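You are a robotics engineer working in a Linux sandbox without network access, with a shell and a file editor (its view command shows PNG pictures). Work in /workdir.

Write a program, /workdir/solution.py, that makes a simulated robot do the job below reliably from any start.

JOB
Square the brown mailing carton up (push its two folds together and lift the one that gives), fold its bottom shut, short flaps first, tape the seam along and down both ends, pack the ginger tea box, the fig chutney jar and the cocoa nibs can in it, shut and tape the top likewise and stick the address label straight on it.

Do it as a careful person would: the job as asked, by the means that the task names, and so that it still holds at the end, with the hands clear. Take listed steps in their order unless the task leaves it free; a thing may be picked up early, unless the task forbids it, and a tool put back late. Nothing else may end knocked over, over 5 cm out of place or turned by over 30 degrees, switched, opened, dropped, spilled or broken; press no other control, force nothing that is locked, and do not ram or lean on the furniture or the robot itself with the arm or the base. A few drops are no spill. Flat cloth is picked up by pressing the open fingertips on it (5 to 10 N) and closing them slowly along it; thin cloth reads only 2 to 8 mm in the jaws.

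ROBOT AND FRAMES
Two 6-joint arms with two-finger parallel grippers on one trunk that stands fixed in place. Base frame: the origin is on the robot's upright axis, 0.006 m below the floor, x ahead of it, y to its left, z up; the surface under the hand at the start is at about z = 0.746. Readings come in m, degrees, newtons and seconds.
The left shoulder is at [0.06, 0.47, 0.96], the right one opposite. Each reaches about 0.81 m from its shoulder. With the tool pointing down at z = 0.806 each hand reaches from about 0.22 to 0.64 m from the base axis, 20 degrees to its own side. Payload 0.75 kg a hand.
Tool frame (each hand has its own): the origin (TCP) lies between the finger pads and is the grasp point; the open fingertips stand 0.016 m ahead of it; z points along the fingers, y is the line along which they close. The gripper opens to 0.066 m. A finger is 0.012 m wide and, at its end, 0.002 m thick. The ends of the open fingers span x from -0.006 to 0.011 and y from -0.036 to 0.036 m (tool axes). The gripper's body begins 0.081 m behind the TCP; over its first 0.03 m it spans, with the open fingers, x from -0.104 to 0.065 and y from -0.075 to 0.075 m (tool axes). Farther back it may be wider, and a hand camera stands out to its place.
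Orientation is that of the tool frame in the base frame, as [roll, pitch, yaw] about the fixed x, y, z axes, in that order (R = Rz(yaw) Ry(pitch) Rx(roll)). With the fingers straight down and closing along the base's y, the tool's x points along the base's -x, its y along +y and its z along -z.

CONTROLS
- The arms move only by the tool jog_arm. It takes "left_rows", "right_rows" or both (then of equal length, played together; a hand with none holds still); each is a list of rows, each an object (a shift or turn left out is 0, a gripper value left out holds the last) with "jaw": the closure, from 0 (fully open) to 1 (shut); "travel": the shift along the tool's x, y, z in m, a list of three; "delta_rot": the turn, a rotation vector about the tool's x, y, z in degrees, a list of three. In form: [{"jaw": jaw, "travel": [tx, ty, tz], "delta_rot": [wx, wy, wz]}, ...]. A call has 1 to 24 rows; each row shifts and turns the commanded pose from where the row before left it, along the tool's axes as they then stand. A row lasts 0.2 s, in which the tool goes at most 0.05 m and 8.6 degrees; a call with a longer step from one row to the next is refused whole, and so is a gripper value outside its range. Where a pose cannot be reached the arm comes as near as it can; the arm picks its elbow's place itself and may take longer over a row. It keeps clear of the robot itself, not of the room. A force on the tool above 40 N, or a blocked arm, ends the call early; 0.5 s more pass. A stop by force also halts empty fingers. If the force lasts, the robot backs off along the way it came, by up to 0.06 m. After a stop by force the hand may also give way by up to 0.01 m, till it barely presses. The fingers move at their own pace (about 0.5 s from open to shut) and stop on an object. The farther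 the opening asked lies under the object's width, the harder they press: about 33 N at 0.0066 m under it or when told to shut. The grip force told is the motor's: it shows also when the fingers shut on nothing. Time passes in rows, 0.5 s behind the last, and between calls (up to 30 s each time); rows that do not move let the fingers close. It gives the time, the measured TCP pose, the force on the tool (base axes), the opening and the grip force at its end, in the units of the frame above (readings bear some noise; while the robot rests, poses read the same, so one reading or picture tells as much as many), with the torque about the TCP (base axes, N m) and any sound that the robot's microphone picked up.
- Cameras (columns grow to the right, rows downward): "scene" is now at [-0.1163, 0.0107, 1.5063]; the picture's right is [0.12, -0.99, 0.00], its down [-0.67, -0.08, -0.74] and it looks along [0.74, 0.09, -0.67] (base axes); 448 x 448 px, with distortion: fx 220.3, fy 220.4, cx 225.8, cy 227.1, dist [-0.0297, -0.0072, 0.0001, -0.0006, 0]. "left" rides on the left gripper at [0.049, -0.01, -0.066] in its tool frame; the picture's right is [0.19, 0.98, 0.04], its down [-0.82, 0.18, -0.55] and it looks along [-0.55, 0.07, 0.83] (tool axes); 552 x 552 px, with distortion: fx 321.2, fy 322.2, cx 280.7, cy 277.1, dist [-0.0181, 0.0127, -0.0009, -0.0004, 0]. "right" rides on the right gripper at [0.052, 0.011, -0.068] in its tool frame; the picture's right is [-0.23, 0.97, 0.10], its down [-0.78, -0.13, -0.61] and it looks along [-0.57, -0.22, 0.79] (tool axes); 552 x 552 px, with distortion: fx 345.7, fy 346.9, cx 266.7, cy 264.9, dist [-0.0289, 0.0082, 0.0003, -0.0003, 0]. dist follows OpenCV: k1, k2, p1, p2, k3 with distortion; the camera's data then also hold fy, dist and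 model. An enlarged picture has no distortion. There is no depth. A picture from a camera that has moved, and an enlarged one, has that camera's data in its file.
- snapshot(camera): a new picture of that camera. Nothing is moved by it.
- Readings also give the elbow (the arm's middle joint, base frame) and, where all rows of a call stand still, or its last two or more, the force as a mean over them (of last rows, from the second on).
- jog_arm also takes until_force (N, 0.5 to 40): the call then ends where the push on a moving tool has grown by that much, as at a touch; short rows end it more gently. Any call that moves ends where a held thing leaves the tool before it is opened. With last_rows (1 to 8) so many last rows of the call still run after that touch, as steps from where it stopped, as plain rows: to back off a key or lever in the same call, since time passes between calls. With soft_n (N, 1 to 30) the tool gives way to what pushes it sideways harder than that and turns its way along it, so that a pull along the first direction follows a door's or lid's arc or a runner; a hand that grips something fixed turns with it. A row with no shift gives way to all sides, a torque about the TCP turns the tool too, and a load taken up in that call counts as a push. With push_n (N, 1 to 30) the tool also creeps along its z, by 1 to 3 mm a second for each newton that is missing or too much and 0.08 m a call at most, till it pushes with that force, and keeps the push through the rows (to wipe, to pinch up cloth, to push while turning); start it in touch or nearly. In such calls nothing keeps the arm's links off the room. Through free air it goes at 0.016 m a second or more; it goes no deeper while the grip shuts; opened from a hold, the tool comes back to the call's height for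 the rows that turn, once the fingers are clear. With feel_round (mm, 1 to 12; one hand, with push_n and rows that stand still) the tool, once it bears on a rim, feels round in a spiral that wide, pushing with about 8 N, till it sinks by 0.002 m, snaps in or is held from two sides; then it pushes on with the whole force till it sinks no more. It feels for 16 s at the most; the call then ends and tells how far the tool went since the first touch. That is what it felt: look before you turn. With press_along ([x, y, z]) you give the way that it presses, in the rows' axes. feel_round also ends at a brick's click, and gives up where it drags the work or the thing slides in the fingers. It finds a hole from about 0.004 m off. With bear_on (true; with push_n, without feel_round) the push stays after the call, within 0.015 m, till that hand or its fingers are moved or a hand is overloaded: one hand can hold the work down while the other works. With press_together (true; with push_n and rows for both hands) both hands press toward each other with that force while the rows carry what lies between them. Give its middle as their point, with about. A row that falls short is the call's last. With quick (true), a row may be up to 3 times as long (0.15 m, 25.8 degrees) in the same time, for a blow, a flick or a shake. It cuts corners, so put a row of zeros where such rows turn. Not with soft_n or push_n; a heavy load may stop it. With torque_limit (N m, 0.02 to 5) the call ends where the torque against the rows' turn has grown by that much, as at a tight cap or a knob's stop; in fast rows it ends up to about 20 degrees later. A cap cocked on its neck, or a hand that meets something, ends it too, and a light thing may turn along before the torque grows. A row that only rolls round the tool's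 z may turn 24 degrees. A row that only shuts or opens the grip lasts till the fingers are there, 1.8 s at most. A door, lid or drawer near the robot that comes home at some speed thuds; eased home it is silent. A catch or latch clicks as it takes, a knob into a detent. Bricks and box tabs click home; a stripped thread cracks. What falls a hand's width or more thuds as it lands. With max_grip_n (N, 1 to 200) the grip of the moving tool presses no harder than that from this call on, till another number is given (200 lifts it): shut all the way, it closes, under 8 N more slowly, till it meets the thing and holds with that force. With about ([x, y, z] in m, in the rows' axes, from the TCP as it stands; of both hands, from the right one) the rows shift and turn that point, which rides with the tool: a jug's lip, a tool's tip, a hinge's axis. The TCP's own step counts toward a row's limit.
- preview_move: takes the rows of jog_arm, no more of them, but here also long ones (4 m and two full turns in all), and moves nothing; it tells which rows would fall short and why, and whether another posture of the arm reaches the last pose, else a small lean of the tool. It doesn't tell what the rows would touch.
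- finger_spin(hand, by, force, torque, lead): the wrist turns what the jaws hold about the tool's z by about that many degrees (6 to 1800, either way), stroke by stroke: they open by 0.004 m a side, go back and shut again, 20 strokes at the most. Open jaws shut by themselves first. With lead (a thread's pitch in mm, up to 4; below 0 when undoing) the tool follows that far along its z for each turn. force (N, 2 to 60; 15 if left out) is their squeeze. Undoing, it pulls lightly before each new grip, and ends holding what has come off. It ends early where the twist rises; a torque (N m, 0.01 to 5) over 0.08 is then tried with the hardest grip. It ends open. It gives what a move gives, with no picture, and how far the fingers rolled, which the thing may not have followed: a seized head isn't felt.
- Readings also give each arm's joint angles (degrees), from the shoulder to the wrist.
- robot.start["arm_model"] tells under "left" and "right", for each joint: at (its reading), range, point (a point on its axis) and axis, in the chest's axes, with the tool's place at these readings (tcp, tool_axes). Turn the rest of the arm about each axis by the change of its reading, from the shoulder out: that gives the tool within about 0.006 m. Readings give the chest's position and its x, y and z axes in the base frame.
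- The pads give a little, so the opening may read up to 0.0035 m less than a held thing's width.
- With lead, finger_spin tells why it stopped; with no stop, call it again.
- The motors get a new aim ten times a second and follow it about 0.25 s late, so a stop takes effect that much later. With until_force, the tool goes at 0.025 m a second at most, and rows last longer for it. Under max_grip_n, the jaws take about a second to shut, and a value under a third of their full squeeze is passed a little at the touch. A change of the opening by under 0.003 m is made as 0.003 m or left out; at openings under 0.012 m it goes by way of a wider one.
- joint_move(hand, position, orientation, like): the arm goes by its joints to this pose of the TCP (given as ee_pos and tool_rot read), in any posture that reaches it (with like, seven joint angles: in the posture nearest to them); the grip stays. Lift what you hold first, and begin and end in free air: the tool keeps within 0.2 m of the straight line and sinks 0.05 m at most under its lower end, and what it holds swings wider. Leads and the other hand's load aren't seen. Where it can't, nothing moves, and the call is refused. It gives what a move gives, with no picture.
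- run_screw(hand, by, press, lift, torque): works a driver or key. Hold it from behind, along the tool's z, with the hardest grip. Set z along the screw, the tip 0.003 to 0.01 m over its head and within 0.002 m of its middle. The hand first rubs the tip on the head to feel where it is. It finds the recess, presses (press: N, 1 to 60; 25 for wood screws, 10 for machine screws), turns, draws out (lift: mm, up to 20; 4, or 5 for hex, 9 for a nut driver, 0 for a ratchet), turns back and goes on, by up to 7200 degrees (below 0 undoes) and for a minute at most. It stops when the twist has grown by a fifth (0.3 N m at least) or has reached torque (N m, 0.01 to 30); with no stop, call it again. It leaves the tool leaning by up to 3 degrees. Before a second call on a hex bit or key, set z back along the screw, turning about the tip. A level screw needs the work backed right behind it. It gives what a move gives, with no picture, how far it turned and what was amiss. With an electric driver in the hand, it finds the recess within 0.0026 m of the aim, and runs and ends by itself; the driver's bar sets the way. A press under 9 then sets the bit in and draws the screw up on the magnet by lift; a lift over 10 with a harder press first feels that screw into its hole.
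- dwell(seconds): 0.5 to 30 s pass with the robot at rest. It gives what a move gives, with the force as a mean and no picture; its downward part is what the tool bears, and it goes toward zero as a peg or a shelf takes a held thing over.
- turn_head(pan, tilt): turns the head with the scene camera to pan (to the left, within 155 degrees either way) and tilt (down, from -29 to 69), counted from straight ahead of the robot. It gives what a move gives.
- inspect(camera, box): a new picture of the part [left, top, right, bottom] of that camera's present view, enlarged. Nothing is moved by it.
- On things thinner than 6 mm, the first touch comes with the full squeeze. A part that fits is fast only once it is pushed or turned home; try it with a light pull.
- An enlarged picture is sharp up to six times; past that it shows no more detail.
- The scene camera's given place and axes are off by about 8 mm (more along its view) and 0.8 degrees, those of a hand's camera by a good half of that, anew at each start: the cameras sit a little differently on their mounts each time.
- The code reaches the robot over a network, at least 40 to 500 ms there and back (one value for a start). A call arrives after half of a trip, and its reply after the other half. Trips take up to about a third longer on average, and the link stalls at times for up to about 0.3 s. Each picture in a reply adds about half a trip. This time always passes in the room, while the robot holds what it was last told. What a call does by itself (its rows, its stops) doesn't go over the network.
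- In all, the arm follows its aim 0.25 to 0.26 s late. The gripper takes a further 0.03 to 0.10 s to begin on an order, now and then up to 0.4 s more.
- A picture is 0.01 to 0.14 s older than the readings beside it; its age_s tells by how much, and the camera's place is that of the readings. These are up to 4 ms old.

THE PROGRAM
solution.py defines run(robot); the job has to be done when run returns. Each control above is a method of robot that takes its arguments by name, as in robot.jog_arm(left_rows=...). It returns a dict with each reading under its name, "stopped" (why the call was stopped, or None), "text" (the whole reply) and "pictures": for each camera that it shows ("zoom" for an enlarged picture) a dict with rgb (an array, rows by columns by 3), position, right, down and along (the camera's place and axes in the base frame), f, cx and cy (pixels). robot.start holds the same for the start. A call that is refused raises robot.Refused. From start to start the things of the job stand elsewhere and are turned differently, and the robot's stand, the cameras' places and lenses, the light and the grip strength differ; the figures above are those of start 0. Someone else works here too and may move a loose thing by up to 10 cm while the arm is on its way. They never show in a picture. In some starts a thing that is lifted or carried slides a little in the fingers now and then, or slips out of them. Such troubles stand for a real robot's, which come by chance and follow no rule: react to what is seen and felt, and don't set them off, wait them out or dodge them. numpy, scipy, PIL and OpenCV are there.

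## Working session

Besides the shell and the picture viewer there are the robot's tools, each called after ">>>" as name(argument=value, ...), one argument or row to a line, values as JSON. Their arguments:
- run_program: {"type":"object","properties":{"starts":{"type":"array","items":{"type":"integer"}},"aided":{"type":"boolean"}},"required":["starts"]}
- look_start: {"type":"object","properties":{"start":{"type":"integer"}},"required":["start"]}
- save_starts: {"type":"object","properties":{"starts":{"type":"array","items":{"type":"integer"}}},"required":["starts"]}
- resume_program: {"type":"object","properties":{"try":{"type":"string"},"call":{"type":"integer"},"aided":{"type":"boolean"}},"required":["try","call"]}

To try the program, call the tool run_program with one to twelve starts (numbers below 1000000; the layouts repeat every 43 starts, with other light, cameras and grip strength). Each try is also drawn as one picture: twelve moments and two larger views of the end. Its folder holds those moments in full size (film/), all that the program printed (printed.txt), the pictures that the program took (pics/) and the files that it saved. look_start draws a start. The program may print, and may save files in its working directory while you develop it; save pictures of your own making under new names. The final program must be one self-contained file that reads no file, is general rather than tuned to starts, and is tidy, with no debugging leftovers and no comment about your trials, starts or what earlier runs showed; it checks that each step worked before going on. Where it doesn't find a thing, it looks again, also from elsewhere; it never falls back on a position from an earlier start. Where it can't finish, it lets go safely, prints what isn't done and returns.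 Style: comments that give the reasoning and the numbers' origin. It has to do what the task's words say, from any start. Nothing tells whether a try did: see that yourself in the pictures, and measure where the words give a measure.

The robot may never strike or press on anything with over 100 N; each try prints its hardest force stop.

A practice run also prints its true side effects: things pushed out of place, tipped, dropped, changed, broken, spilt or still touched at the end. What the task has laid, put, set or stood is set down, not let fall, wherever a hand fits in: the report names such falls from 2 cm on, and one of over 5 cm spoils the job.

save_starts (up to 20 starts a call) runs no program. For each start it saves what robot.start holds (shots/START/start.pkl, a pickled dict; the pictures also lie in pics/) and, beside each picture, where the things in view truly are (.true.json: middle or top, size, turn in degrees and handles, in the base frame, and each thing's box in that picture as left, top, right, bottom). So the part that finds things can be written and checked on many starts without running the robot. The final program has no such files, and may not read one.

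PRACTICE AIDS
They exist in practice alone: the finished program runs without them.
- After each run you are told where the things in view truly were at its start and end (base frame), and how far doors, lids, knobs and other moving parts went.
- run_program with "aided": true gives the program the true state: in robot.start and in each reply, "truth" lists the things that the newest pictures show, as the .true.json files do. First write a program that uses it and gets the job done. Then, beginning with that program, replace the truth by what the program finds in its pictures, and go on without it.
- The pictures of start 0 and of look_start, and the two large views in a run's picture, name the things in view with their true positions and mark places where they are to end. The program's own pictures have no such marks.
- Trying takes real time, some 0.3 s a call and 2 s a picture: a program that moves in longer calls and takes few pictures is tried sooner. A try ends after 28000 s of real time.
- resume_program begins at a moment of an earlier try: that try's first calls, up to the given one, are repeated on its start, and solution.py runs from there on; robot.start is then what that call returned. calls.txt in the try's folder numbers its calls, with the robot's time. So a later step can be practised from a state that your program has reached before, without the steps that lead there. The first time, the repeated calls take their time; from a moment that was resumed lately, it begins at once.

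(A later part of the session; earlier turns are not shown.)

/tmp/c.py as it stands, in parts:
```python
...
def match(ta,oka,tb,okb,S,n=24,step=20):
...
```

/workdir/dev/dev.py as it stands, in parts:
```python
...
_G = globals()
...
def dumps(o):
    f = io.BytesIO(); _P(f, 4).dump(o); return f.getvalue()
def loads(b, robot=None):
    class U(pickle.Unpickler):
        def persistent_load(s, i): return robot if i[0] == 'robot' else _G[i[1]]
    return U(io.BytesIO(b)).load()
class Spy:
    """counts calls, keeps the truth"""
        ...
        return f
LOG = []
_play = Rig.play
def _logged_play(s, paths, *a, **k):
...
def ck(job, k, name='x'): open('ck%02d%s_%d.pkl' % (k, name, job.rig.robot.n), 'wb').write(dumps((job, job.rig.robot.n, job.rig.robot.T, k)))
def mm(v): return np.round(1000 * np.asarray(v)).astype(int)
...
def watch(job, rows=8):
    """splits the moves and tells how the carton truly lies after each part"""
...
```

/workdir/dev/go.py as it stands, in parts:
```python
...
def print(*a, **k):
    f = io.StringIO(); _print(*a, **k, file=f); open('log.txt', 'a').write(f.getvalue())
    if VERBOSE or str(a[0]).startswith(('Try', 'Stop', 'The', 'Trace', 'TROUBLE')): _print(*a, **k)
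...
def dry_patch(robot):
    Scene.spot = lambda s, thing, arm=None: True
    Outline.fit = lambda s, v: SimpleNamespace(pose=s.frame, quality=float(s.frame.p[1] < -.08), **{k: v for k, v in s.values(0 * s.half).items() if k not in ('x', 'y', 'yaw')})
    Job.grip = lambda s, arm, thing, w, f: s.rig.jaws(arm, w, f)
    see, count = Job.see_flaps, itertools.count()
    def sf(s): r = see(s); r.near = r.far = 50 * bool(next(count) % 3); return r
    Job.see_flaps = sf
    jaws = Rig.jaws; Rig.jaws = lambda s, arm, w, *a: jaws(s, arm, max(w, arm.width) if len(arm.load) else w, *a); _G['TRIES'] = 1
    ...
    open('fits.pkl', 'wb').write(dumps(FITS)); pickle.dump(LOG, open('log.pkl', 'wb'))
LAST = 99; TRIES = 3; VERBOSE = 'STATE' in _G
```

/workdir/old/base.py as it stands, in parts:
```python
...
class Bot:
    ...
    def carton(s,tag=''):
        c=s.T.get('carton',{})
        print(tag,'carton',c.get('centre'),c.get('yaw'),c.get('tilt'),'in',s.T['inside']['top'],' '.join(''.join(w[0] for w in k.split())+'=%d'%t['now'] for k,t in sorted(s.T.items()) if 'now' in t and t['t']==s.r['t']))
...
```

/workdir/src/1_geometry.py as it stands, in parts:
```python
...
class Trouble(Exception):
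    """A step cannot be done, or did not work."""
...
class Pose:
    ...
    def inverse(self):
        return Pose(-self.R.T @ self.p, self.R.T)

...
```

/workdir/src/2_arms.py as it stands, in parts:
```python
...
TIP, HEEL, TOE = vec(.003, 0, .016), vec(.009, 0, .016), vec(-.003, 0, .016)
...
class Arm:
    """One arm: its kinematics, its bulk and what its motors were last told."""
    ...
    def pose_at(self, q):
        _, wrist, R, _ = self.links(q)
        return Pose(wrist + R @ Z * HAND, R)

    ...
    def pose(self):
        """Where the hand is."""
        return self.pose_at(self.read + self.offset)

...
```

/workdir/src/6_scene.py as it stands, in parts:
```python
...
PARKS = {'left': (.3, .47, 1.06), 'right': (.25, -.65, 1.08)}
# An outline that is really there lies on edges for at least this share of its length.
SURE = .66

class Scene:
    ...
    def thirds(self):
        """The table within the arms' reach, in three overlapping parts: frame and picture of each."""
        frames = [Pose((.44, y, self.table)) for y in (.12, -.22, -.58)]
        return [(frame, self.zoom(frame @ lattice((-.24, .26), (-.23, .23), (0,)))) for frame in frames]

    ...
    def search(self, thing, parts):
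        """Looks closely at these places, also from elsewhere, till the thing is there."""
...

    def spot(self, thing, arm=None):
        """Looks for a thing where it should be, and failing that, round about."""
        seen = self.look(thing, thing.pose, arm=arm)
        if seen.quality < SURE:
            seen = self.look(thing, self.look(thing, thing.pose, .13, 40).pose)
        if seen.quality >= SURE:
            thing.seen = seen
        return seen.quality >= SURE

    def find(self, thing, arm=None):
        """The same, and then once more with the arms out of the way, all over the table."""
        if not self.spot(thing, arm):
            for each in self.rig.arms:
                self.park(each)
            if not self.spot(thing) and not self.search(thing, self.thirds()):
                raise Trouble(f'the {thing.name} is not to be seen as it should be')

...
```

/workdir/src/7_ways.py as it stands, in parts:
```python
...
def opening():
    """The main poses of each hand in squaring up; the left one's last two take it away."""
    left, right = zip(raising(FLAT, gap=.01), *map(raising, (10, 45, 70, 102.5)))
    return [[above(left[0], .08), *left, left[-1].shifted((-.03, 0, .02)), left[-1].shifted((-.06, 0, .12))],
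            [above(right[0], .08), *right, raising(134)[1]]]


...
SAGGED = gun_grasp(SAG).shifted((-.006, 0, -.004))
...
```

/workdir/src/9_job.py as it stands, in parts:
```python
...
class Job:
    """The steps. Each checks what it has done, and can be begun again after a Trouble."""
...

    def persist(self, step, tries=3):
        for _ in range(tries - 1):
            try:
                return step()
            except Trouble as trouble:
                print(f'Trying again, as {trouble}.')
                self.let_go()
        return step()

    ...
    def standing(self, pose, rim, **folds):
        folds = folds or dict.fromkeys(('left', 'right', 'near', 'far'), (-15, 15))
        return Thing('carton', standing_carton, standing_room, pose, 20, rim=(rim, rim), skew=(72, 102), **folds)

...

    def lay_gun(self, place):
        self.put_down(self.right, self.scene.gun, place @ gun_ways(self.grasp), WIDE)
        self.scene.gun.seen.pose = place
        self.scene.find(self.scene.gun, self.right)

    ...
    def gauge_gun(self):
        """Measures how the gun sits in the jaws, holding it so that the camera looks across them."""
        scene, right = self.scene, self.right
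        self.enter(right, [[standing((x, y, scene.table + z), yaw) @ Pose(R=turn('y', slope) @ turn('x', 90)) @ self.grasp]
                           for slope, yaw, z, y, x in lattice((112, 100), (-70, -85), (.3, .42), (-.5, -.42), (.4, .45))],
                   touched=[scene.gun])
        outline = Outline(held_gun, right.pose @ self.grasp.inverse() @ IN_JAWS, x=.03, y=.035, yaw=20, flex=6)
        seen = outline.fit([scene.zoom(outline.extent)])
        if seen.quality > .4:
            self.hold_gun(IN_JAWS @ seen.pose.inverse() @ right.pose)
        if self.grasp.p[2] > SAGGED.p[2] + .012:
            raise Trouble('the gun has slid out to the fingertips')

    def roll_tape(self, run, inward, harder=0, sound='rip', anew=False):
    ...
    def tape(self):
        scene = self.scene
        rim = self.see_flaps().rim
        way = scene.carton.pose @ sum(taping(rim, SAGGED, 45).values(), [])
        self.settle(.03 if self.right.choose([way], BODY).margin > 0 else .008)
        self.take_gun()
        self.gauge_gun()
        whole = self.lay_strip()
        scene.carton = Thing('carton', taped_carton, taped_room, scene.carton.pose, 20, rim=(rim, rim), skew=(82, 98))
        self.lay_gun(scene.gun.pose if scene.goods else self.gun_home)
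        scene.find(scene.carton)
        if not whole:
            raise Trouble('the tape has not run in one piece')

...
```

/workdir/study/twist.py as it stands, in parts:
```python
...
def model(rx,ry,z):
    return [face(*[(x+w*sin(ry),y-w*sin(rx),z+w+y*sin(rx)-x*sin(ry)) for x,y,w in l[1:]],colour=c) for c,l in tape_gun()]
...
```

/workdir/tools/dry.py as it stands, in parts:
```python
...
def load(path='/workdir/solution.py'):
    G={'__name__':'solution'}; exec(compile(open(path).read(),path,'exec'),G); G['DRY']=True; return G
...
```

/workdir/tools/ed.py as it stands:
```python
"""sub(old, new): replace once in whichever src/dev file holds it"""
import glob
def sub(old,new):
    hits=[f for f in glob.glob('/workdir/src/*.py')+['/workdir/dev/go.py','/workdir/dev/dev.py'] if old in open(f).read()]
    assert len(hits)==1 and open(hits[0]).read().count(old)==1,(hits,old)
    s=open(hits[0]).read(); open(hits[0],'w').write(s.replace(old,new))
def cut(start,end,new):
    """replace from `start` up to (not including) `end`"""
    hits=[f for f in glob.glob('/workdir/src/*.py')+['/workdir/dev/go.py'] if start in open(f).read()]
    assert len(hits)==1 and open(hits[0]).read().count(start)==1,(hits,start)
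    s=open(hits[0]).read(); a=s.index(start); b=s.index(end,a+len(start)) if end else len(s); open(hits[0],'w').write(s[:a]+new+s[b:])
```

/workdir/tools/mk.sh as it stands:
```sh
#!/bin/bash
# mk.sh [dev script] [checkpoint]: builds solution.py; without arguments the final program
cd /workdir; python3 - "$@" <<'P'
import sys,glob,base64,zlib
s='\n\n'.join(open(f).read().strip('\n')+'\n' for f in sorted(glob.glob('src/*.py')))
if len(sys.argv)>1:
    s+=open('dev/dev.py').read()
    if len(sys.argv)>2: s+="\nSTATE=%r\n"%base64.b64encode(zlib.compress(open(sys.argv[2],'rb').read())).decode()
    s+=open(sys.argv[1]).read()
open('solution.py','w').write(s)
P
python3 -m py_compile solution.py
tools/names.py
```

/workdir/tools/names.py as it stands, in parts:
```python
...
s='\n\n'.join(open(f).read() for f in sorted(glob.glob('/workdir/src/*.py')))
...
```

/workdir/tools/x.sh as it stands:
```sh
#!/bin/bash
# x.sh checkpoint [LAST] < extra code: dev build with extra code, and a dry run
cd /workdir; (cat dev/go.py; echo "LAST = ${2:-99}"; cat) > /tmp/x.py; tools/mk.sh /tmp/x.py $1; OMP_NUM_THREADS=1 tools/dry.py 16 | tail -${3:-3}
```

View /tmp/m.jpg

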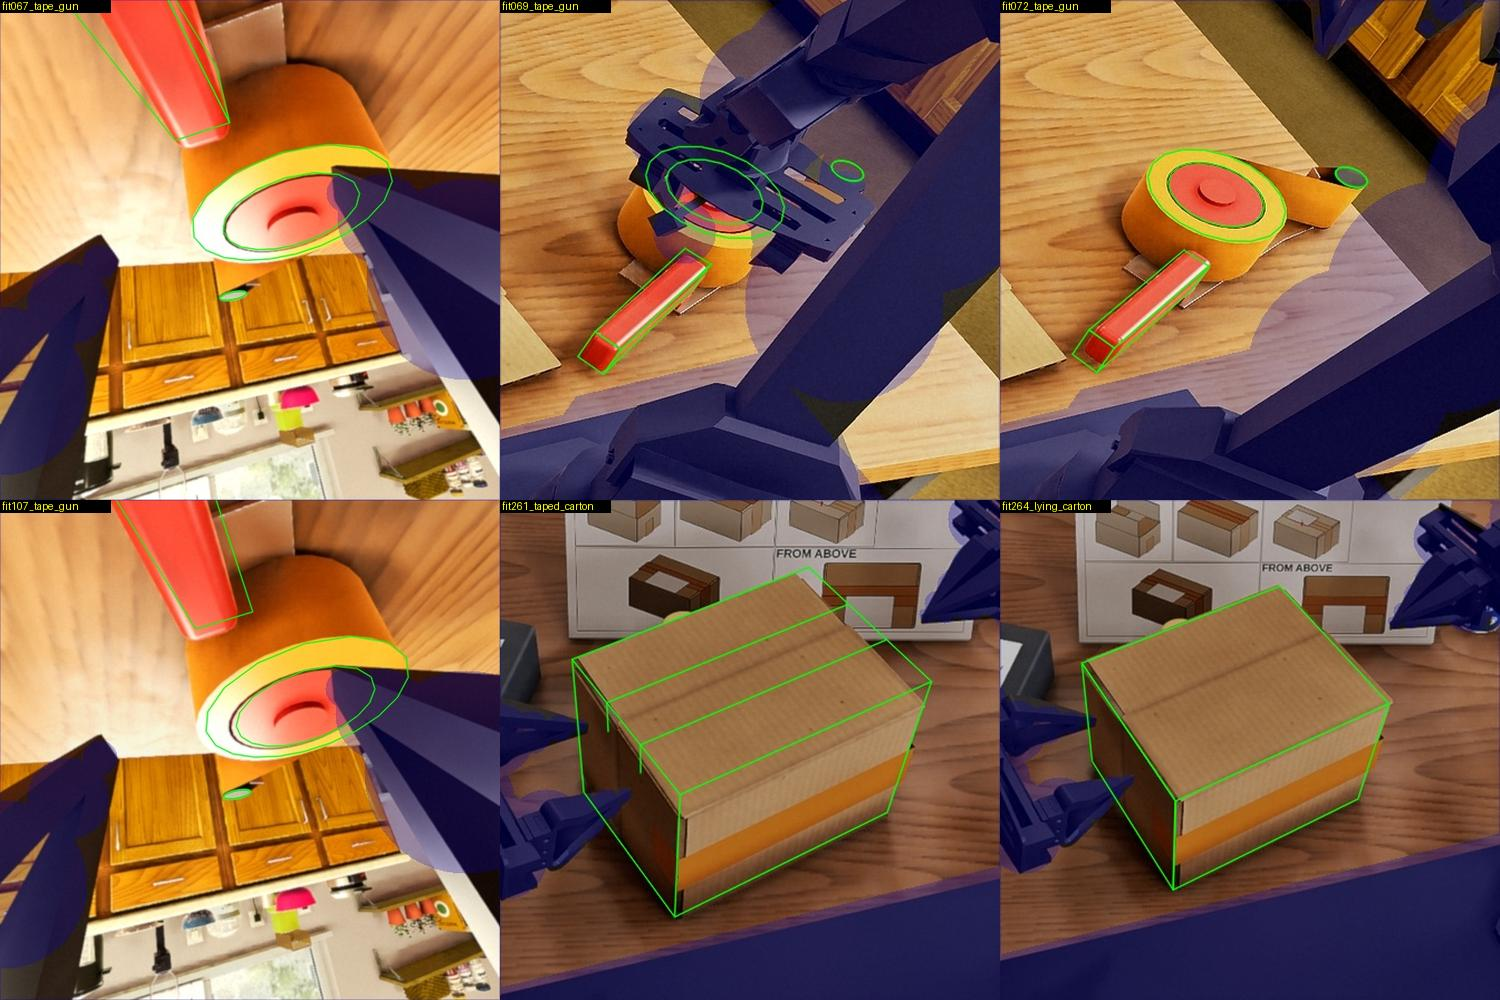

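```bash
cd /workdir && python3 - <<'P'
import sys; sys.path.insert(0,'tools')
from ed import *
sub("""# An outline that is really there lies on edges for at least this share of its length.
SURE = .66""","""# An outline that is really there lies on edges for this share of its length; for the smaller one
# where it hardly stands out from the table. Misplaced ones reach about 0.4.
SURE, FAINT = .66, .55""")
sub("def spot(self, thing, arm=None):","def spot(self, thing, arm=None, least=SURE):")
sub("""        if seen.quality >= SURE:
            thing.seen = seen
        return seen.quality >= SURE""","""        if seen.quality >= least:
            thing.seen = seen
        return seen.quality >= least""")
sub("if not self.spot(thing) and not self.search(thing, self.thirds()):","if not self.spot(thing, least=FAINT) and not self.search(thing, self.thirds()):")
sub("Scene.spot = lambda s, thing, arm=None: True","Scene.spot = lambda s, thing, arm=None, least=0: True")
sub("""    def lay_gun(self, place):
""","""    def lay_gun(self, place):
        self.gauge_gun()
""")
sub("""        if self.grasp.p[2] > SAGGED.p[2] + .012:
            raise Trouble('the gun has slid out to the fingertips')
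""","")
sub("""        self.gauge_gun()
        whole =""","""        self.gauge_gun()
        if self.grasp.p[2] > SAGGED.p[2] + .012:
            raise Trouble('the gun has slid out to the fingertips')
        whole =""")
sub("def persist(self, step, tries=3):","def persist(self, step, tries=4):")
sub("TRIES = 3;","TRIES = 4;")
P
sed -n 16,80p runs/083_start0/log.txt | cut -c1-150; ls runs/083_start0 | tr '\n' ' '
```

```text
== 1 square the carton up n=65 t=140
  spot (0.395 -0.200 -72) 0.004 ['gin', 'tap'] 2s
  spot (0.363 -0.070 -97) 0.013 ['gin', 'fig'] 2s
  67 look tape_gun(hand) q0.78 (0.418 -0.505 37) moved [-3 -1]  err [-3 -1] 1 
  68 grip right off [-2  0 -1] width 21.8
  76 look tape_gun(hand) q0.81 (0.423 -0.626 36) moved [2 3]  err [-2 -1] 0 
  79 look tea_box(hand) q0.97 (0.357 0.156 -26) moved [-2 -2] length=0.087 width=0.0492 height=0.052 err [5 2] -0 [0.083, 0.048, 0.061]
  80 grip left off [-1  2  0] width 46.6
  88 look tea_box(hand) q0.98 (0.338 0.320 71) moved [-2  0] length=0.0783 width=0.0458 height=0.0672 err [3 1] 0 [0.083, 0.048, 0.061]
  92 look jar(hand) q0.93 (0.481 0.083 -90) moved [1 1] width=0.0531 height=0.0653 err [3 2] 0 [0.052, 0.052, 0.066]
  93 grip left off [-1  0 -2] width 43.2
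  101 look jar(hand) q0.94 (0.556 0.282 56) moved [-4  2] width=0.0531 height=0.0652 err [4 2] 0 [0.052, 0.052, 0.066]
  103 look flat_carton q0.86 (0.483 -0.115 -112) moved [0 0] 
        true tilt 0 yaw -112.0 mid [ 0.454 -0.186  0.752] bbf=0 btf=0 bw=178 fbf=0 ftf=0 lbf=0 ltf=0 lw=2 rbf=-0
  106 look flat_carton q0.46 (0.352 -0.070 -89) moved [-11   0] 
        true tilt 0 yaw -83.0 mid [ 0.368 -0.148  0.752] bbf=0 btf=0 bw=178 fbf=0 ftf=0 lbf=0 ltf=0 lw=2 rbf=-0
  107 look flat_carton q0.88 (0.360 -0.070 -84) moved [-3  0] 
        true tilt 0 yaw -83.0 mid [ 0.368 -0.148  0.752] bbf=0 btf=0 bw=178 fbf=0 ftf=0 lbf=0 ltf=0 lw=2
  108 look flat_carton q0.89 (0.360 -0.070 -84) moved [0 0] 
        true tilt 0 yaw -83.0 mid [ 0.368 -0.148  0.752] bbf=0 btf=0 bw=178 fbf=0 ftf=0 lbf=0 ltf=0 lw=2
  spot (0.360 -0.070 -84) 0.013 [] 0s
  113 look flat_carton q0.88 (0.360 -0.070 -84) moved [0 0] 
        true tilt 0 yaw -83.0 mid [ 0.368 -0.148  0.752] bbf=0 btf=0 bw=178 fbf=0 ftf=0 lbf=0 ltf=0 lw=2
  122 look lying_carton q0.43 (0.371 -0.076 -85) moved [ 9 13] skew=88.1
        true tilt 0 yaw -83.0 mid [ 0.371 -0.154  0.76 ] bbf=0 btf=0 bw=172 fbf=0 ftf=0 lbf=0 ltf=0 lw=8 rbf=-0
  123 look lying_carton q0.52 (0.260 -0.092 -83) moved [-102   -3] skew=89.4
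        true tilt 0 yaw -83.0 mid [ 0.371 -0.154  0.76 ] bbf=0 btf=0 bw=172 fbf=0 ftf=0 lbf=0 ltf=0 lw=8 rbf=-0
  124 look lying_carton q0.53 (0.253 -0.093 -82) moved [-7 -2] skew=90.4
        true tilt 0 yaw -83.0 mid [ 0.371 -0.154  0.76 ] bbf=0 btf=0 bw=172 fbf=0 ftf=0 lbf=0 ltf=0 lw=8 rbf=-0
  125 look flat_carton q0.60 (0.369 -0.077 -83) moved [ 9 -7] 
        true tilt 0 yaw -83.0 mid [ 0.371 -0.154  0.76 ] bbf=0 btf=0 bw=172 fbf=0 ftf=0 lbf=0 ltf=0 lw=8 rbf=-0
  126 look flat_carton q0.62 (0.369 -0.078 -83) moved [ 9 -7] 
        true tilt 0 yaw -83.0 mid [ 0.371 -0.154  0.76 ] bbf=0 btf=0 bw=172 fbf=0 ftf=0 lbf=0 ltf=0 lw=8 rbf=-0
  127 look flat_carton q0.61 (0.370 -0.078 -83) moved [1 0] 
        true tilt 0 yaw -83.0 mid [ 0.371 -0.154  0.76 ] bbf=0 btf=0 bw=172 fbf=0 ftf=0 lbf=0 ltf=0 lw=8 rbf=-0
  128 look lying_carton q0.44 (0.370 -0.077 -85) moved [ 8 12] skew=88.3
        true tilt 0 yaw -83.0 mid [ 0.371 -0.154  0.76 ] bbf=0 btf=0 bw=172 fbf=0 ftf=0 lbf=0 ltf=0 lw=8 rbf=-0
  129 look lying_carton q0.51 (0.292 -0.088 -83) moved [-70   1] skew=89.4
        true tilt 0 yaw -83.0 mid [ 0.371 -0.154  0.76 ] bbf=0 btf=0 bw=172 fbf=0 ftf=0 lbf=0 ltf=0 lw=8 rbf=-0
  130 look lying_carton q0.52 (0.293 -0.086 -82) moved [1 1] skew=89.9
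        true tilt 0 yaw -83.0 mid [ 0.371 -0.154  0.76 ] bbf=0 btf=0 bw=172 fbf=0 ftf=0 lbf=0 ltf=0 lw=8 rbf=-0
  135 look lying_carton q0.44 (0.375 -0.076 -82) moved [13 13] skew=90.2
        true tilt 0 yaw -83.0 mid [ 0.371 -0.154  0.76 ] 
  136 look lying_carton q0.50 (0.292 -0.087 -83) moved [-70   2] skew=89
        true tilt 0 yaw -83.0 mid [ 0.371 -0.154  0.76 ] 
  137 look lying_carton q0.54 (0.294 -0.086 -82) moved [2 1] skew=89.9
        true tilt 0 yaw -83.0 mid [ 0.371 -0.154  0.76 ] 
  141 look lying_carton q0.56 (0.281 -0.239 -83) moved [1 0] skew=101
        true tilt 0 yaw -83.0 mid [ 0.371 -0.154  0.76 ] 
  142 look lying_carton q0.43 (0.376 -0.075 -82) moved [-1  0] skew=90.3
        true tilt 0 yaw -83.0 mid [ 0.371 -0.154  0.76 ] 
  143 look lying_carton q0.41 (0.304 -0.347 -85) moved [ 0 -4] skew=71.4
        true tilt 0 yaw -83.0 mid [ 0.371 -0.154  0.76 ] 
  145 look lying_carton(hand) q0.29 (0.271 -0.257 -81) moved [ -9 -19] skew=87.9
        true tilt 0 yaw -83.0 mid [ 0.371 -0.154  0.76 ] bbf=0 btf=0 bw=172 fbf=0 ftf=0 lbf=0 ltf=0 lw=8 rbf=-0
  149 look lying_carton(hand) q0.41 (0.362 -0.077 -83) moved [-15  -2] skew=70.7
        true tilt 0 yaw -83.0 mid [ 0.371 -0.154  0.76 ] bbf=0 btf=0 bw=172 fbf=0 ftf=0 lbf=0 ltf=0 lw=8
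  152 look lying_carton(hand) q0.34 (0.309 -0.360 -91) moved [  6 -16] skew=95.4
        true tilt 0 yaw -83.0 mid [ 0.371 -0.154  0.76 ] bbf=0 btf=0 bw=172 fbf=0 ftf=0 lbf=0 lw=8 rbf=-0
TROUBLE n=153 square_up expect find: the carton is not to be seen as it should be
Trying again, as the carton is not to be seen as it should be.
  spot (0.362 -0.089 -84) 0.013 [] 0s
  162 look lying_carton q0.52 (0.367 -0.077 -82) moved [ 5 12] skew=90.4
        true tilt 0 yaw -83.0 mid [ 0.371 -0.154  0.76 ] bbf=0 btf=0 bw=172 fbf=0 ftf=0 lbf=0 ltf=0 lw=8 rbf=-0
  163 look lying_carton q0.52 (0.292 -0.087 -83) moved [-70   2] skew=89
calls.txt ck01_65.pkl film film.png fit010_flat_carton.jpg fit011_flat_carton.jpg fit012_flat_carton.jpg fit058_flat_carton.jpg fit059_tape_gun.jpg fit060_feeder.jpg fit061_leaflet.jpg fit062_tea_box.jpg fit063_can.jpg fit064_jar.jpg fit065_table_sides.jpg fit067_tape_gun.jpg fit076_tape_gun.jpg fit079_tea_box.jpg fit088_tea_box.jpg fit092_jar.jpg fit101_jar.jpg fit103_flat_carton.jpg fit106_flat_carton.jpg fit107_flat_carton.jpg fit108_flat_carton.jpg fit113_flat_carton.jpg fit122_lying_carton.jpg fit123_lying_carton.jpg fit124_lying_carton.jpg fit125_flat_carton.jpg fit126_flat_carton.jpg fit127_flat_carton.jpg fit128_lying_carton.jpg fit129_lying_carton.jpg fit130_lying_carton.jpg fit135_lying_carton.jpg fit136_lying_carton.jpg fit137_lying_carton.jpg fit141_lying_carton.jpg fit142_lying_carton.jpg fit143_lying_carton.jpg fit145_lying_carton.jpg fit149_lying_carton.jpg fit152_lying_carton.jpg fit162_lying_carton.jpg fit163_lying_carton.jpg fit164_lying_carton.jpg fit173_lying_carton.jpg fit174_lying_carton.jpg fit175_lying_carton.jpg fit176_lying_carton.jpg fit177_lying_carton.jpg fit178_lying_carton.jpg fit179_lying_carton.jpg fit180_lying_carton.jpg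 fit181_lying_carton.jpg fit184_lying_carton.jpg fit185_lying_carton.jpg fit186_lying_carton.jpg fit190_lying_carton.jpg fit191_lying_carton.jpg fit192_lying_carton.jpg fit194_lying_carton.jpg fit197_lying_carton.jpg fit200_lying_carton.jpg fit210_lying_carton.jpg fit211_lying_carton.jpg fit212_lying_carton.jpg fit222_lying_carton.jpg fit223_lying_carton.jpg fit224_lying_carton.jpg fit225_lying_carton.jpg fit226_lying_carton.jpg fit227_lying_carton.jpg fit228_lying_carton.jpg fit229_lying_carton.jpg fit230_lying_carton.jpg fit233_lying_carton.jpg fit234_lying_carton.jpg fit235_lying_carton.jpg fit239_lying_carton.jpg fit240_lying_carton.jpg fit241_lying_carton.jpg fit243_lying_carton.jpg fit246_lying_carton.jpg fit249_lying_carton.jpg fits.pkl log.pkl log.txt pics printed.txt solution.py 
```

```bash
cd /workdir && cat > tools/lgf.py <<'P'
#!/usr/bin/env python3
# lgf.py run x y yaw first last: the hands' logged TOE places in a given frame
import sys; sys.path.insert(0,'/workdir/tools'); from lab import *
import glob
R=sorted(glob.glob('/workdir/runs/%s*'%sys.argv[1]))[-1]; ck=sorted(glob.glob(R+'/ck*'))[0]
job,n,T,k=loads(open(ck,'rb').read()); F=standing((float(sys.argv[2]),float(sys.argv[3]),job.scene.table),float(sys.argv[4])); Fi=F.inverse(); print(R,F.p,F.yaw)
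for n,side,motors,read,slide,push,q,w,force in pickle.load(open(R+'/log.pkl','rb')):
    if int(sys.argv[5])<=n<=int(sys.argv[6]):
        a=getattr(job,side); P=lambda q:Fi@a.pose_at(q+a.offset)
        print(n,side[0],'aim',mm(P(q)@TOE),'off',np.round(1000*(P(read)@TOE-P(q)@TOE),1),'motors',mm(P(motors)@TOE-P(q)@TOE),'push',np.round(Fi.R@push,1),'felt',np.round(-Fi.R@force,0), np.round(q))
P
chmod +x tools/lgf.py; tools/lgf.py 083_start0 .360 -.070 -84 113 121; tools/lgf.py 083_start0 .360 -.070 -84 154 161;  tools/lgf.py 083_start5 .347 -.223 -80 183 191; grep -n "lw=" runs/083_start0/log.txt | awk '{print $7,$8,$9,$10,$(NF-1),$NF}' | uniq | tail -8; ls runs/083_start0/film
```

```text
/workdir/runs/083_start0 [ 0.36   -0.07    0.7465] -84.0
114 l aim [-118    0    5] off [-1.6 -3.   1. ] motors [3 0 1] push [ 0.  0. -2.] felt [ 13.   7. -12.] [ -49.   37.  100.  145.  -25. -120.]
114 r aim [269   2   9] off [ 2.8  0.7 -0.5] motors [ 1  5 -1] push [ 0.  0. -2.] felt [ -2.  12. -11.] [  -3.   34.  120. -122.  -55.   28.]
115 l aim [-106    0    5] off [ 2.5 -1.9  0.3] motors [ 9 -7 -4] push [ 12.    0.1 -14. ] felt [ 21.   6. -20.] [ -50.   38.   98.  147.  -26. -123.]
115 r aim [265   2   9] off [-0.4 -0.  -0.2] motors [-14  -8   0] push [-12.   -0.1  -6.4] felt [-14.  -2.  -6.] [  -3.   34.  121. -122.  -55.   28.]
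117 l aim [-106    0   10] off [-0.3 -2.1 -0.5] motors [-3 -1 -4] push [ 1.2  0.  -3.2] felt [-0. -0. -9.] [-43.  40. 113.  60. -34. -33.]
117 r aim [ 82   1 150] off [ 3.7 -3.1 -5.6] motors [-1  3  0] push [ 0.9  0.  -4. ] felt [-8. 10. -0.] [  38.   14.  103. -161.  -54.  107.]
118 l aim [-170   -1  130] off [ 0.4 -2.2 -1.1] motors [ 0  2 14] push [0. 0. 0.] felt [-6. -7.  6.] [-36.  15. 125.  85. -34. -56.]
119 r aim [ 28   0 112] off [-0.8 -0.9 -0.3] motors [-2 -1  1] push [0. 0. 0.] felt [ 1. -3. -6.] [  44.   23.   98. -161.  -49.  112.]
121 r aim [196   1 213] off [ 1.1 -0.7 -1.2] motors [ 1  4 16] push [0. 0. 0.] felt [1. 1. 8.] [  22.    2.  107. -161.  -67.   95.]
/workdir/runs/083_start0 [ 0.36   -0.07    0.7465] -84.0
154 r aim [ 566 -167  376] off [ 1.1 -0.8  0.4] motors [1 1 4] push [0. 0. 0.] felt [ 6.  7. 10.] [-43. -17.  92.  -2. 104. -47.]
156 l aim [-542    0  357] off [0.5 0.3 0.6] motors [0 2 4] push [0. 0. 0.] felt [1. 7. 9.] [  1. -21. 100.  -3. 103.  -2.]
158 l aim [-543    0  297] off [-1.5  1.5  1.7] motors [-1 -1  5] push [0. 0. 0.] felt [-1. -8. -5.] [  1. -22. 112.  -3.  91.  -2.]
159 r aim [ 566 -167  317] off [ 2.  -0.2 -0.5] motors [-1 -1  6] push [0. 0. 0.] felt [-5. -5. -5.] [-43. -18. 105.  -2.  93. -46.]
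160 l aim [-101    0   85] off [-0.2  1.9 -2.3] motors [7 2 7] push [0. 0. 0.] felt [ 9.  5. -3.] [-50.  29.  95. -25.  38.  47.]
161 r aim [290   2  89] off [ 1.9 -0.5 -0.8] motors [-2  0  0] push [0. 0. 0.] felt [-2. -3. -5.] [  -7.   21.  120.   49.   64. -140.]
/workdir/runs/083_start5 [ 0.347 -0.223  0.738] -80.0
183 l aim [-118    0    5] off [-1.1  1.6  1.5] motors [4 2 4] push [ 0.  0. -2.] felt [ 17.   5. -10.] [-64.  56.  63.  -7.  37.  23.]
183 r aim [269   0   9] off [ 1.3 -0.6  0.1] motors [ 2  5 -1] push [ 0.  0. -2.] felt [  4.  10. -13.] [ -25.   41.  108. -141.  -68.   29.]
184 l aim [-106    0    5] off [1.1 1.5 0.5] motors [ 6 -8 -7] push [ 12.  -0. -14.] felt [ 24.   2. -21.] [-65.  59.  57.  -6.  40.  22.]
184 r aim [265   0   9] off [-1.3 -2.8  1.1] motors [-14  -1   8] push [-12.    0.   -6.4] felt [-17.  -4.   4.] [ -24.   40.  108. -141.  -68.   29.]
187 l aim [-106    0   10] off [-0.8  3.1  0.8] motors [-3  1 -4] push [ 1.2 -0.  -3.2] felt [ 4. -1. -8.] [ -62.   53.   84. -113.   16.  129.]
187 r aim [ 82   0 150] off [ 5.6 -1.4  3. ] motors [-1  4  1] push [ 0.9 -0.  -4. ] felt [-12.  12. -20.] [  17.    4.  120. -156.  -57.   84.]
188 l aim [-170    0  130] off [ 0.4  1.6 -2.7] motors [ 2  4 23] push [0. 0. 0.] felt [-12.  -5.   8.] [-59.  29. 103. -93.  17. 111.]
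189 r aim [ 28   0 112] off [ 2.7  6.9 13.9] motors [-2  0  0] push [0. 0. 0.] felt [ -8.  -2. -29.] [  26.   10.  120. -154.  -47.   89.]
191 r aim [196   0 213] off [ 0.1 -1.8  0.6] motors [ 2  3 13] push [0. 0. 0.] felt [1. 1. 8.] [  -3.   -1.  112. -160.  -75.   72.]
mid [ 0.371 -0.154 lw=8 rbf=-0
mid [ 0.371 -0.154 ltf=0 lw=8
mid [ 0.371 -0.154 lw=8 rbf=-0
mid [ 0.365 -0.016 lw=27 rbf=1
mid [ 0.365 -0.016 ltf=-0 lw=27
mid [ 0.365 -0.016 lw=27 rbf=1
mid [ 0.372 -0.045 lw=2 rbf=0
mid [ 0.372 -0.045 ltf=-0 lw=2
00_0s.png
01_27s.png
02_52s.png
03_75s.png
04_109s.png
05_153s.png
06_200s.png
07_247s.png
08_316s.png
09_376s.png
10_470s.png
11_552s.png
```

View /workdir/runs/083_start0/film.png

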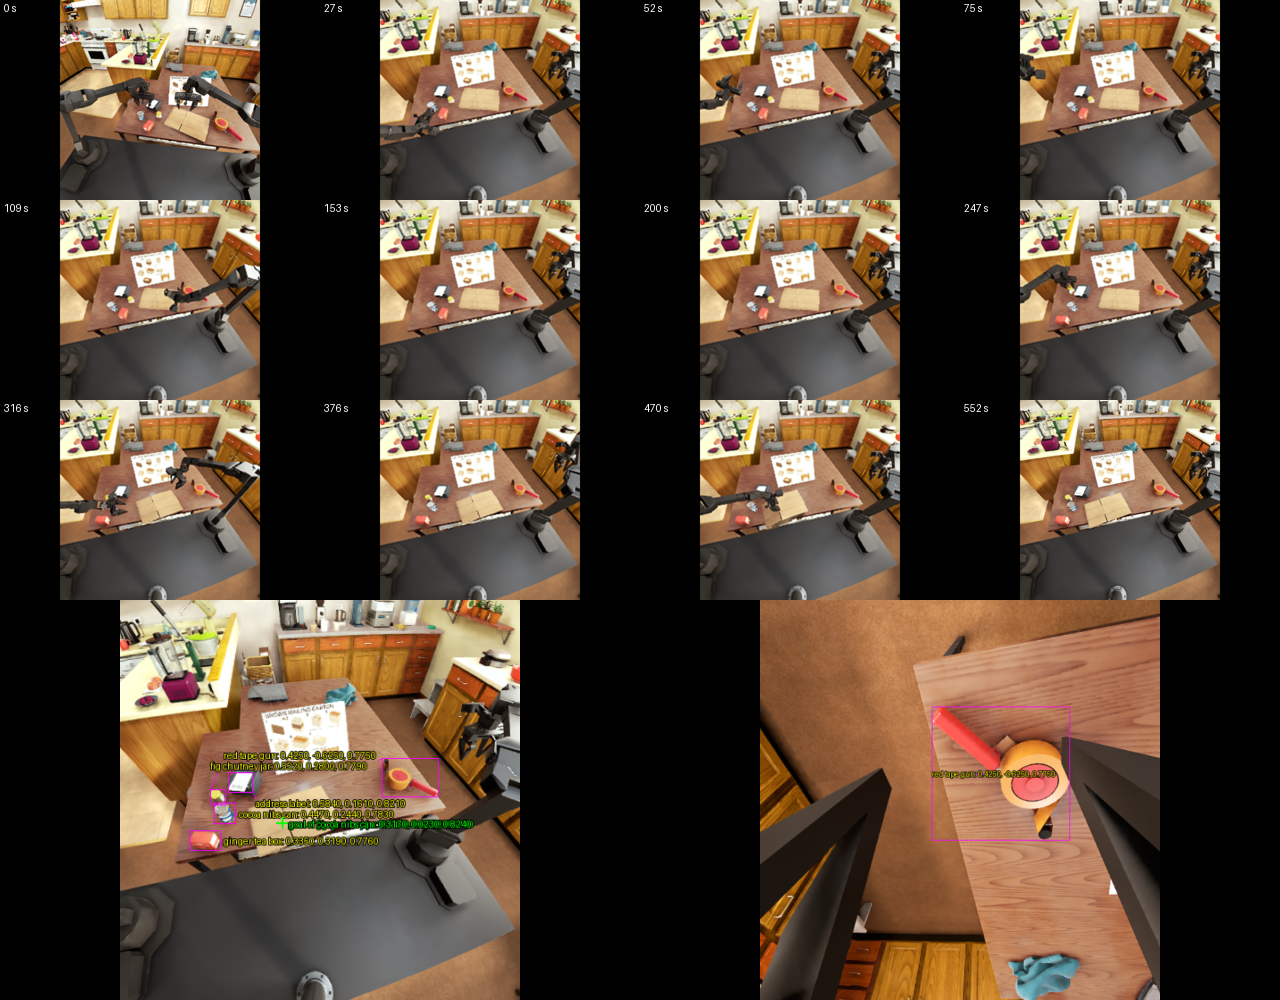

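```bash
cd /workdir && cat > tools/mkck.py <<'P'
#!/usr/bin/env python3
# mkck.py run call [python patch]: a checkpoint in mid stage -> /tmp/ck.pkl
import sys,re; sys.path.insert(0,'/workdir/tools'); from lab import *
import lab,glob
R=sorted(glob.glob('/workdir/runs/%s*'%sys.argv[1]))[-1]; N=int(sys.argv[2])
f=max((f for f in glob.glob(R+'/ck*') if int(re.findall(r'_(\d+)\.pkl',f)[0])<=N),key=lambda f:int(re.findall(r'_(\d+)\.pkl',f)[0]))
spy=lab.Spy.__new__(lab.Spy); job,n,T,k=loads(open(f,'rb').read(),spy); scene=job.scene
for n,side,motors,read,slide,push,q,w,force in pickle.load(open(R+'/log.pkl','rb')):
    if n<=N: a=getattr(job,side); a.motors,a.read,a.slide,a.push,a.q=motors,read,slide,push,q+a.offset
for l in open(R+'/log.txt'):
    m=re.match(r'\s+(\d+) look (\w+)\S* q(\S+) \((\S+) (\S+) (\S+)\)',l)
    if m and int(m[1])<=N and float(m[3])>.66:
        for t in [scene.carton,scene.gun,*scene.goods]:
            if t.model.__name__==m[2]: t.seen.pose=standing((float(m[4]),float(m[5]),t.pose.p[2]),float(m[6]))
if len(sys.argv)>3: exec(sys.argv[3])
open('/tmp/ck.pkl','wb').write(dumps((job,N,T,k))); print(f,k)
P
chmod +x tools/mkck.py; cat tools/lab.py | head -20; sed -i 's/SURE, FAINT = .66, .55/SURE, FAINT = .66, .6/; s/Misplaced ones reach about 0.4./Misplaced ones reach up to 0.55./' src/6_scene.py; python3 - <<'P'
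import sys; sys.path.insert(0,'/workdir/tools')
from ed import *
sub("LOG = []\n","LOG = []; Arm.give = 0\n")
P
tools/mk.sh dev/go.py; tools/mkck.py 083_start0 113 && tools/x.sh /tmp/ck.pkl 1 <<'P'
TRIES=1
def before(job, robot):
    Job.make_room = lambda s: s.scene.carton.pose @ opening()
    Job.expect = lambda s, state: s.scene.spot(state)
    if not _G.get('DRY'): watch(job, 4)
P
```

```text
import sys,time,pickle; sys.path.insert(0,'/workdir/tools'); import dry
globals().update({k:v for k,v in dry.load().items() if k[:2]!='__' and k!='print'})
ALL='16 2 43 44 89 90 91 92 93 51 9 96 97 55'.split()
def cal(st):
    z,p,R,off=pickle.load(open(f'/tmp/cal{st}.pkl','rb')); return z,Pose(p,R)
def zoom(D,fix,P,r):
    w=View(D['scene'],fix); u,v=w.project(P); h=w.focal*r/((P-w.camera.p)@w.camera.R[:,2]); return View(dry.synth(D,[u-h,v-h,u+h,v+h]),fix)
def sheet(ims,cols,size=None,out='/tmp/m.png'):
    ims=[cv2.resize(i,(size,size),interpolation=cv2.INTER_AREA) if size else i for i in ims]; ims+=[0*ims[0]]*(-len(ims)%cols)
    cv2.imwrite(out,np.vstack([np.hstack(ims[i:i+cols]) for i in range(0,len(ims),cols)])[...,::-1])
def plane(view,F,half,n=448,tick=.02):
    a=np.linspace(-half,half,n); G=np.stack([*np.meshgrid(a,-a),np.zeros((n,n))],-1)
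    im=cv2.remap(view.rgb,view.project(F@G).astype(np.float32),None,1)
    for x in np.arange(-20,21)*tick:
        for y in np.arange(-20,21)*tick: cv2.circle(im,(round((x+half)/2/half*(n-1)),round((half-y)/2/half*(n-1))),3 if x==y==0 else 1,(0,255,0),-1)
    return im
def why(a,way,blocks=None,other=None,**bulk):
    out=[]
    for bend in(1,-1):
        q,m=a.solve(way,bend); span=norm(a.links(q)[1]-a.shoulder.p,axis=1); mo=q-a.offset; tl=np.minimum(mo-JOINT_LOW,JOINT_HIGH-mo); i,j=np.unravel_index(tl.argmin(),tl.shape); c=a.clearance(q,BODY if blocks is None else blocks,other,**bulk)
/workdir/runs/083_start0/ck01_65.pkl 1
== 1 square the carton up n=113 t=0
The end
== dry 16: 8 calls, 0 pics, sim 29 s, cpu 0 s
```

>>> resume_program(
  try="083_start0",
  call=113,
  aided=true,
)

```text
start 0: the program ran to its end; ended at 334 s after 54 calls; force stops 0; side effects: none; picture: runs/088_start0/film.png
truly, at the start (base frame, m): brown mailing carton middle [0.482, -0.117, 0.747], turned -112.0 degrees; ginger tea box middle [0.352, 0.154, 0.776], turned -26.0 degrees; brown mailing carton inside top [0.44, -0.101, 0.824], turned -112.0 degrees; fig chutney jar middle [0.478, 0.081, 0.779], turned -93.0 degrees; cocoa nibs can middle [0.447, 0.244, 0.783], turned -76.0 degrees; address label middle [0.584, 0.161, 0.821], turned -112.0 degrees; brown mailing carton front bottom flap middle [0.399, -0.084, 0.747], turned to 0.0 degrees (shut 90.0, open 0.0); brown mailing carton left bottom flap middle [0.416, -0.053, 0.754], turned to 0.0 degrees (shut 90.0, open 0.0); brown mailing carton back bottom flap middle [0.343, -0.223, 0.757], turned to 0.0 degrees (shut 90.0, open 0.0); label feeder middle [0.608, 0.151, 0.783], turned -112.0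 degrees; brown mailing carton left wall middle [0.495, -0.085, 0.754], turned to 2.0 degrees (shut 90.0, open 0.0); brown mailing carton back wall middle [0.426, -0.256, 0.757], turned to 178.0 degrees (shut 90.0, open 0.0); brown mailing carton left top flap middle [0.574, -0.116, 0.754], turned to 0.0 degrees (shut 90.0, open 0.0); brown mailing carton front top flap middle [0.564, -0.15, 0.747], turned to 0.0 degrees (shut 90.0, open 0.0); brown mailing carton back top flap middle [0.508, -0.289, 0.757], turned to 0.0 degrees (shut 90.0, open 0.0)
truly, at the end (base frame, m): brown mailing carton middle [0.359, -0.092, 0.747], turned -84.0 degrees; ginger tea box middle [0.335, 0.319, 0.776], turned 71.0 degrees; fig chutney jar middle [0.552, 0.28, 0.779], turned 53.0 degrees; cocoa nibs can middle [0.447, 0.244, 0.783], turned -76.0 degrees; address label middle [0.584, 0.161, 0.821], turned -112.0 degrees; brown mailing carton left wall middle [0.347, 0.02, 0.824], turned to 90.3 degrees (shut 90.0, open 0.0); brown mailing carton left bottom flap middle [0.263, 0.01, 0.824], turned to 0.7 degrees (shut 90.0, open 0.0); brown mailing carton left top flap middle [0.431, 0.03, 0.824], turned to -0.0 degrees (shut 90.0, open 0.0); brown mailing carton right wall middle [0.372, -0.202, 0.824], turned to 90.3 degrees (shut 90.0, open 0.0); brown mailing carton right bottom flap middle [0.287, -0.212, 0.824], turned to 0.0 degrees (shut 90.0, open 0.0); brown mailing carton right top flap middle [0.456, -0.193, 0.824], turned to 0.2 degrees (shut 90.0, open 0.0); brown mailing carton back wall middle [0.359, -0.091, 0.901], turned to 89.7 degrees (shut 90.0, open 0.0); brown mailing carton back bottom flap middle [0.271, -0.101, 0.901], turned to 0.0 degrees (shut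 90.0, open 0.0); brown mailing carton back top flap middle [0.448, -0.081, 0.901], turned to 0.0 degrees (shut 90.0, open 0.0); brown mailing carton front bottom flap middle [0.271, -0.102, 0.748], turned to 0.3 degrees (shut 90.0, open 0.0); label feeder middle [0.608, 0.151, 0.783], turned -112.0 degrees
truly, parts that move: brown mailing carton front bottom flap turns from 90 (shut) to 0 (open) degrees: 0 at the start, 0 to 0.3 on the way, 0.3 at the end; brown mailing carton left bottom flap turns from 90 (shut) to 0 (open) degrees: 0 at the start, 0 to 0.7 on the way, 0.7 at the end; brown mailing carton back bottom flap turns from 90 (shut) to 0 (open) degrees: 0 at the start, 0 to 0 on the way, 0 at the end; brown mailing carton left wall turns from 90 (shut) to 0 (open) degrees: 2 at the start, 2 to 135 on the way, 90.3 at the end; brown mailing carton back wall turns from 90 (shut) to 0 (open) degrees: 178 at the start, 45 to 178 on the way, 89.7 at the end; brown mailing carton left top flap turns from 90 (shut) to 0 (open) degrees: 0 at the start, 0 to 0 on the way, -0 at the end; brown mailing carton front top flap turns from 90 (shut) to 0 (open) degrees: 0 at the start, 0 to 0.6 on the way, 0.5 at the end; brown mailing carton back top flap turns from 90 (shut) to 0 (open) degrees: 0 at the start, 0 to 0 on the way, 0 at the end
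== 1 square the carton up n=113 t=288
115 l[-125   -3   45] r[276   2  50] box [78 -1] 1 0  
117 l[-126   -5    9] r[274   0  12] box [78 -1] 1 0  
119 l[-126   -4    2] r[274   0   4] box [78 -1] 1 0  
121 l[-114    0    2] r[272   1   4] box [80  0] 1 0  
123 l[-109   -3    3] r[269   1   4] box [82  0] 0 0  
125 l[-110   -3    2] r[269   0   4] box [82  1] 0 0  
127 l[-110    0    2] r[267  -2  16] box [81  4] 0 1 lw=6 
129 l[-110   -1    3] r[265  -3  33] box [80  4] 0 1 lw=13 
131 l[-110   -1    2] r[260  -3  56] box [77  4] 0 1 lw=19 
133 l[-111   -1    2] r[250  -3  77] box [72  2] 0 0 lw=30 
135 l[-110   -1    3] r[234  -2 100] box [64  3] 0 1 lw=41 
137 l[-112   -1    3] r[214  -2 117] box [54  3] 0 1 lw=52 
139 l[-112   -2    3] r[193  -2 132] box [43  3] 0 1 lw=61 
141 l[-112   -1    4] r[169  -1 143] box [30  3] 0 1 lw=72 
143 l[-111    0    5] r[144   0 150] box [18  3] 0 2 lw=82 
145 l[-111    0    4] r[118   2 153] box [4 4] 0 2 lw=93 
147 l[-111    0    5] r[ 93   2 151] box [-7  3] 0 2 lw=102 
149 l[-154   -2   58] box [-10   4] 0 0 lw=102 
151 l[-175   -2  124] box [-10   4] 0 0 lw=102 
153 r[ 63   1 143] box [-22   3] 0 0 lw=112 
155 r[ 38   2 130] box [-33   3] 0 7 lw=130 
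157 r[ 36   7 125] box [-32   3] 0 8 lw=135 
160 r[ 74   1 139] box [-10  -3] 0 0 lw=115 
162 r[124  -1 152] box [16 -3] 0 0 lw=94 
164 r[178   0 179] box [21 -3] 0 0 lw=90 
166 r[202   0 209] box [21 -3] 0 0 lw=90 
  167 look lying_carton q0.79 (0.361 -0.088 -84) moved [-1  1] skew=90.8
        true tilt 0 yaw -84.0 mid [ 0.359 -0.092  0.824] bbf=0 btf=0 bw=90 fbf=0 lbf=1 ltf=-0 lw=90 rbf=0 rtf=0 rw=90
The end
```

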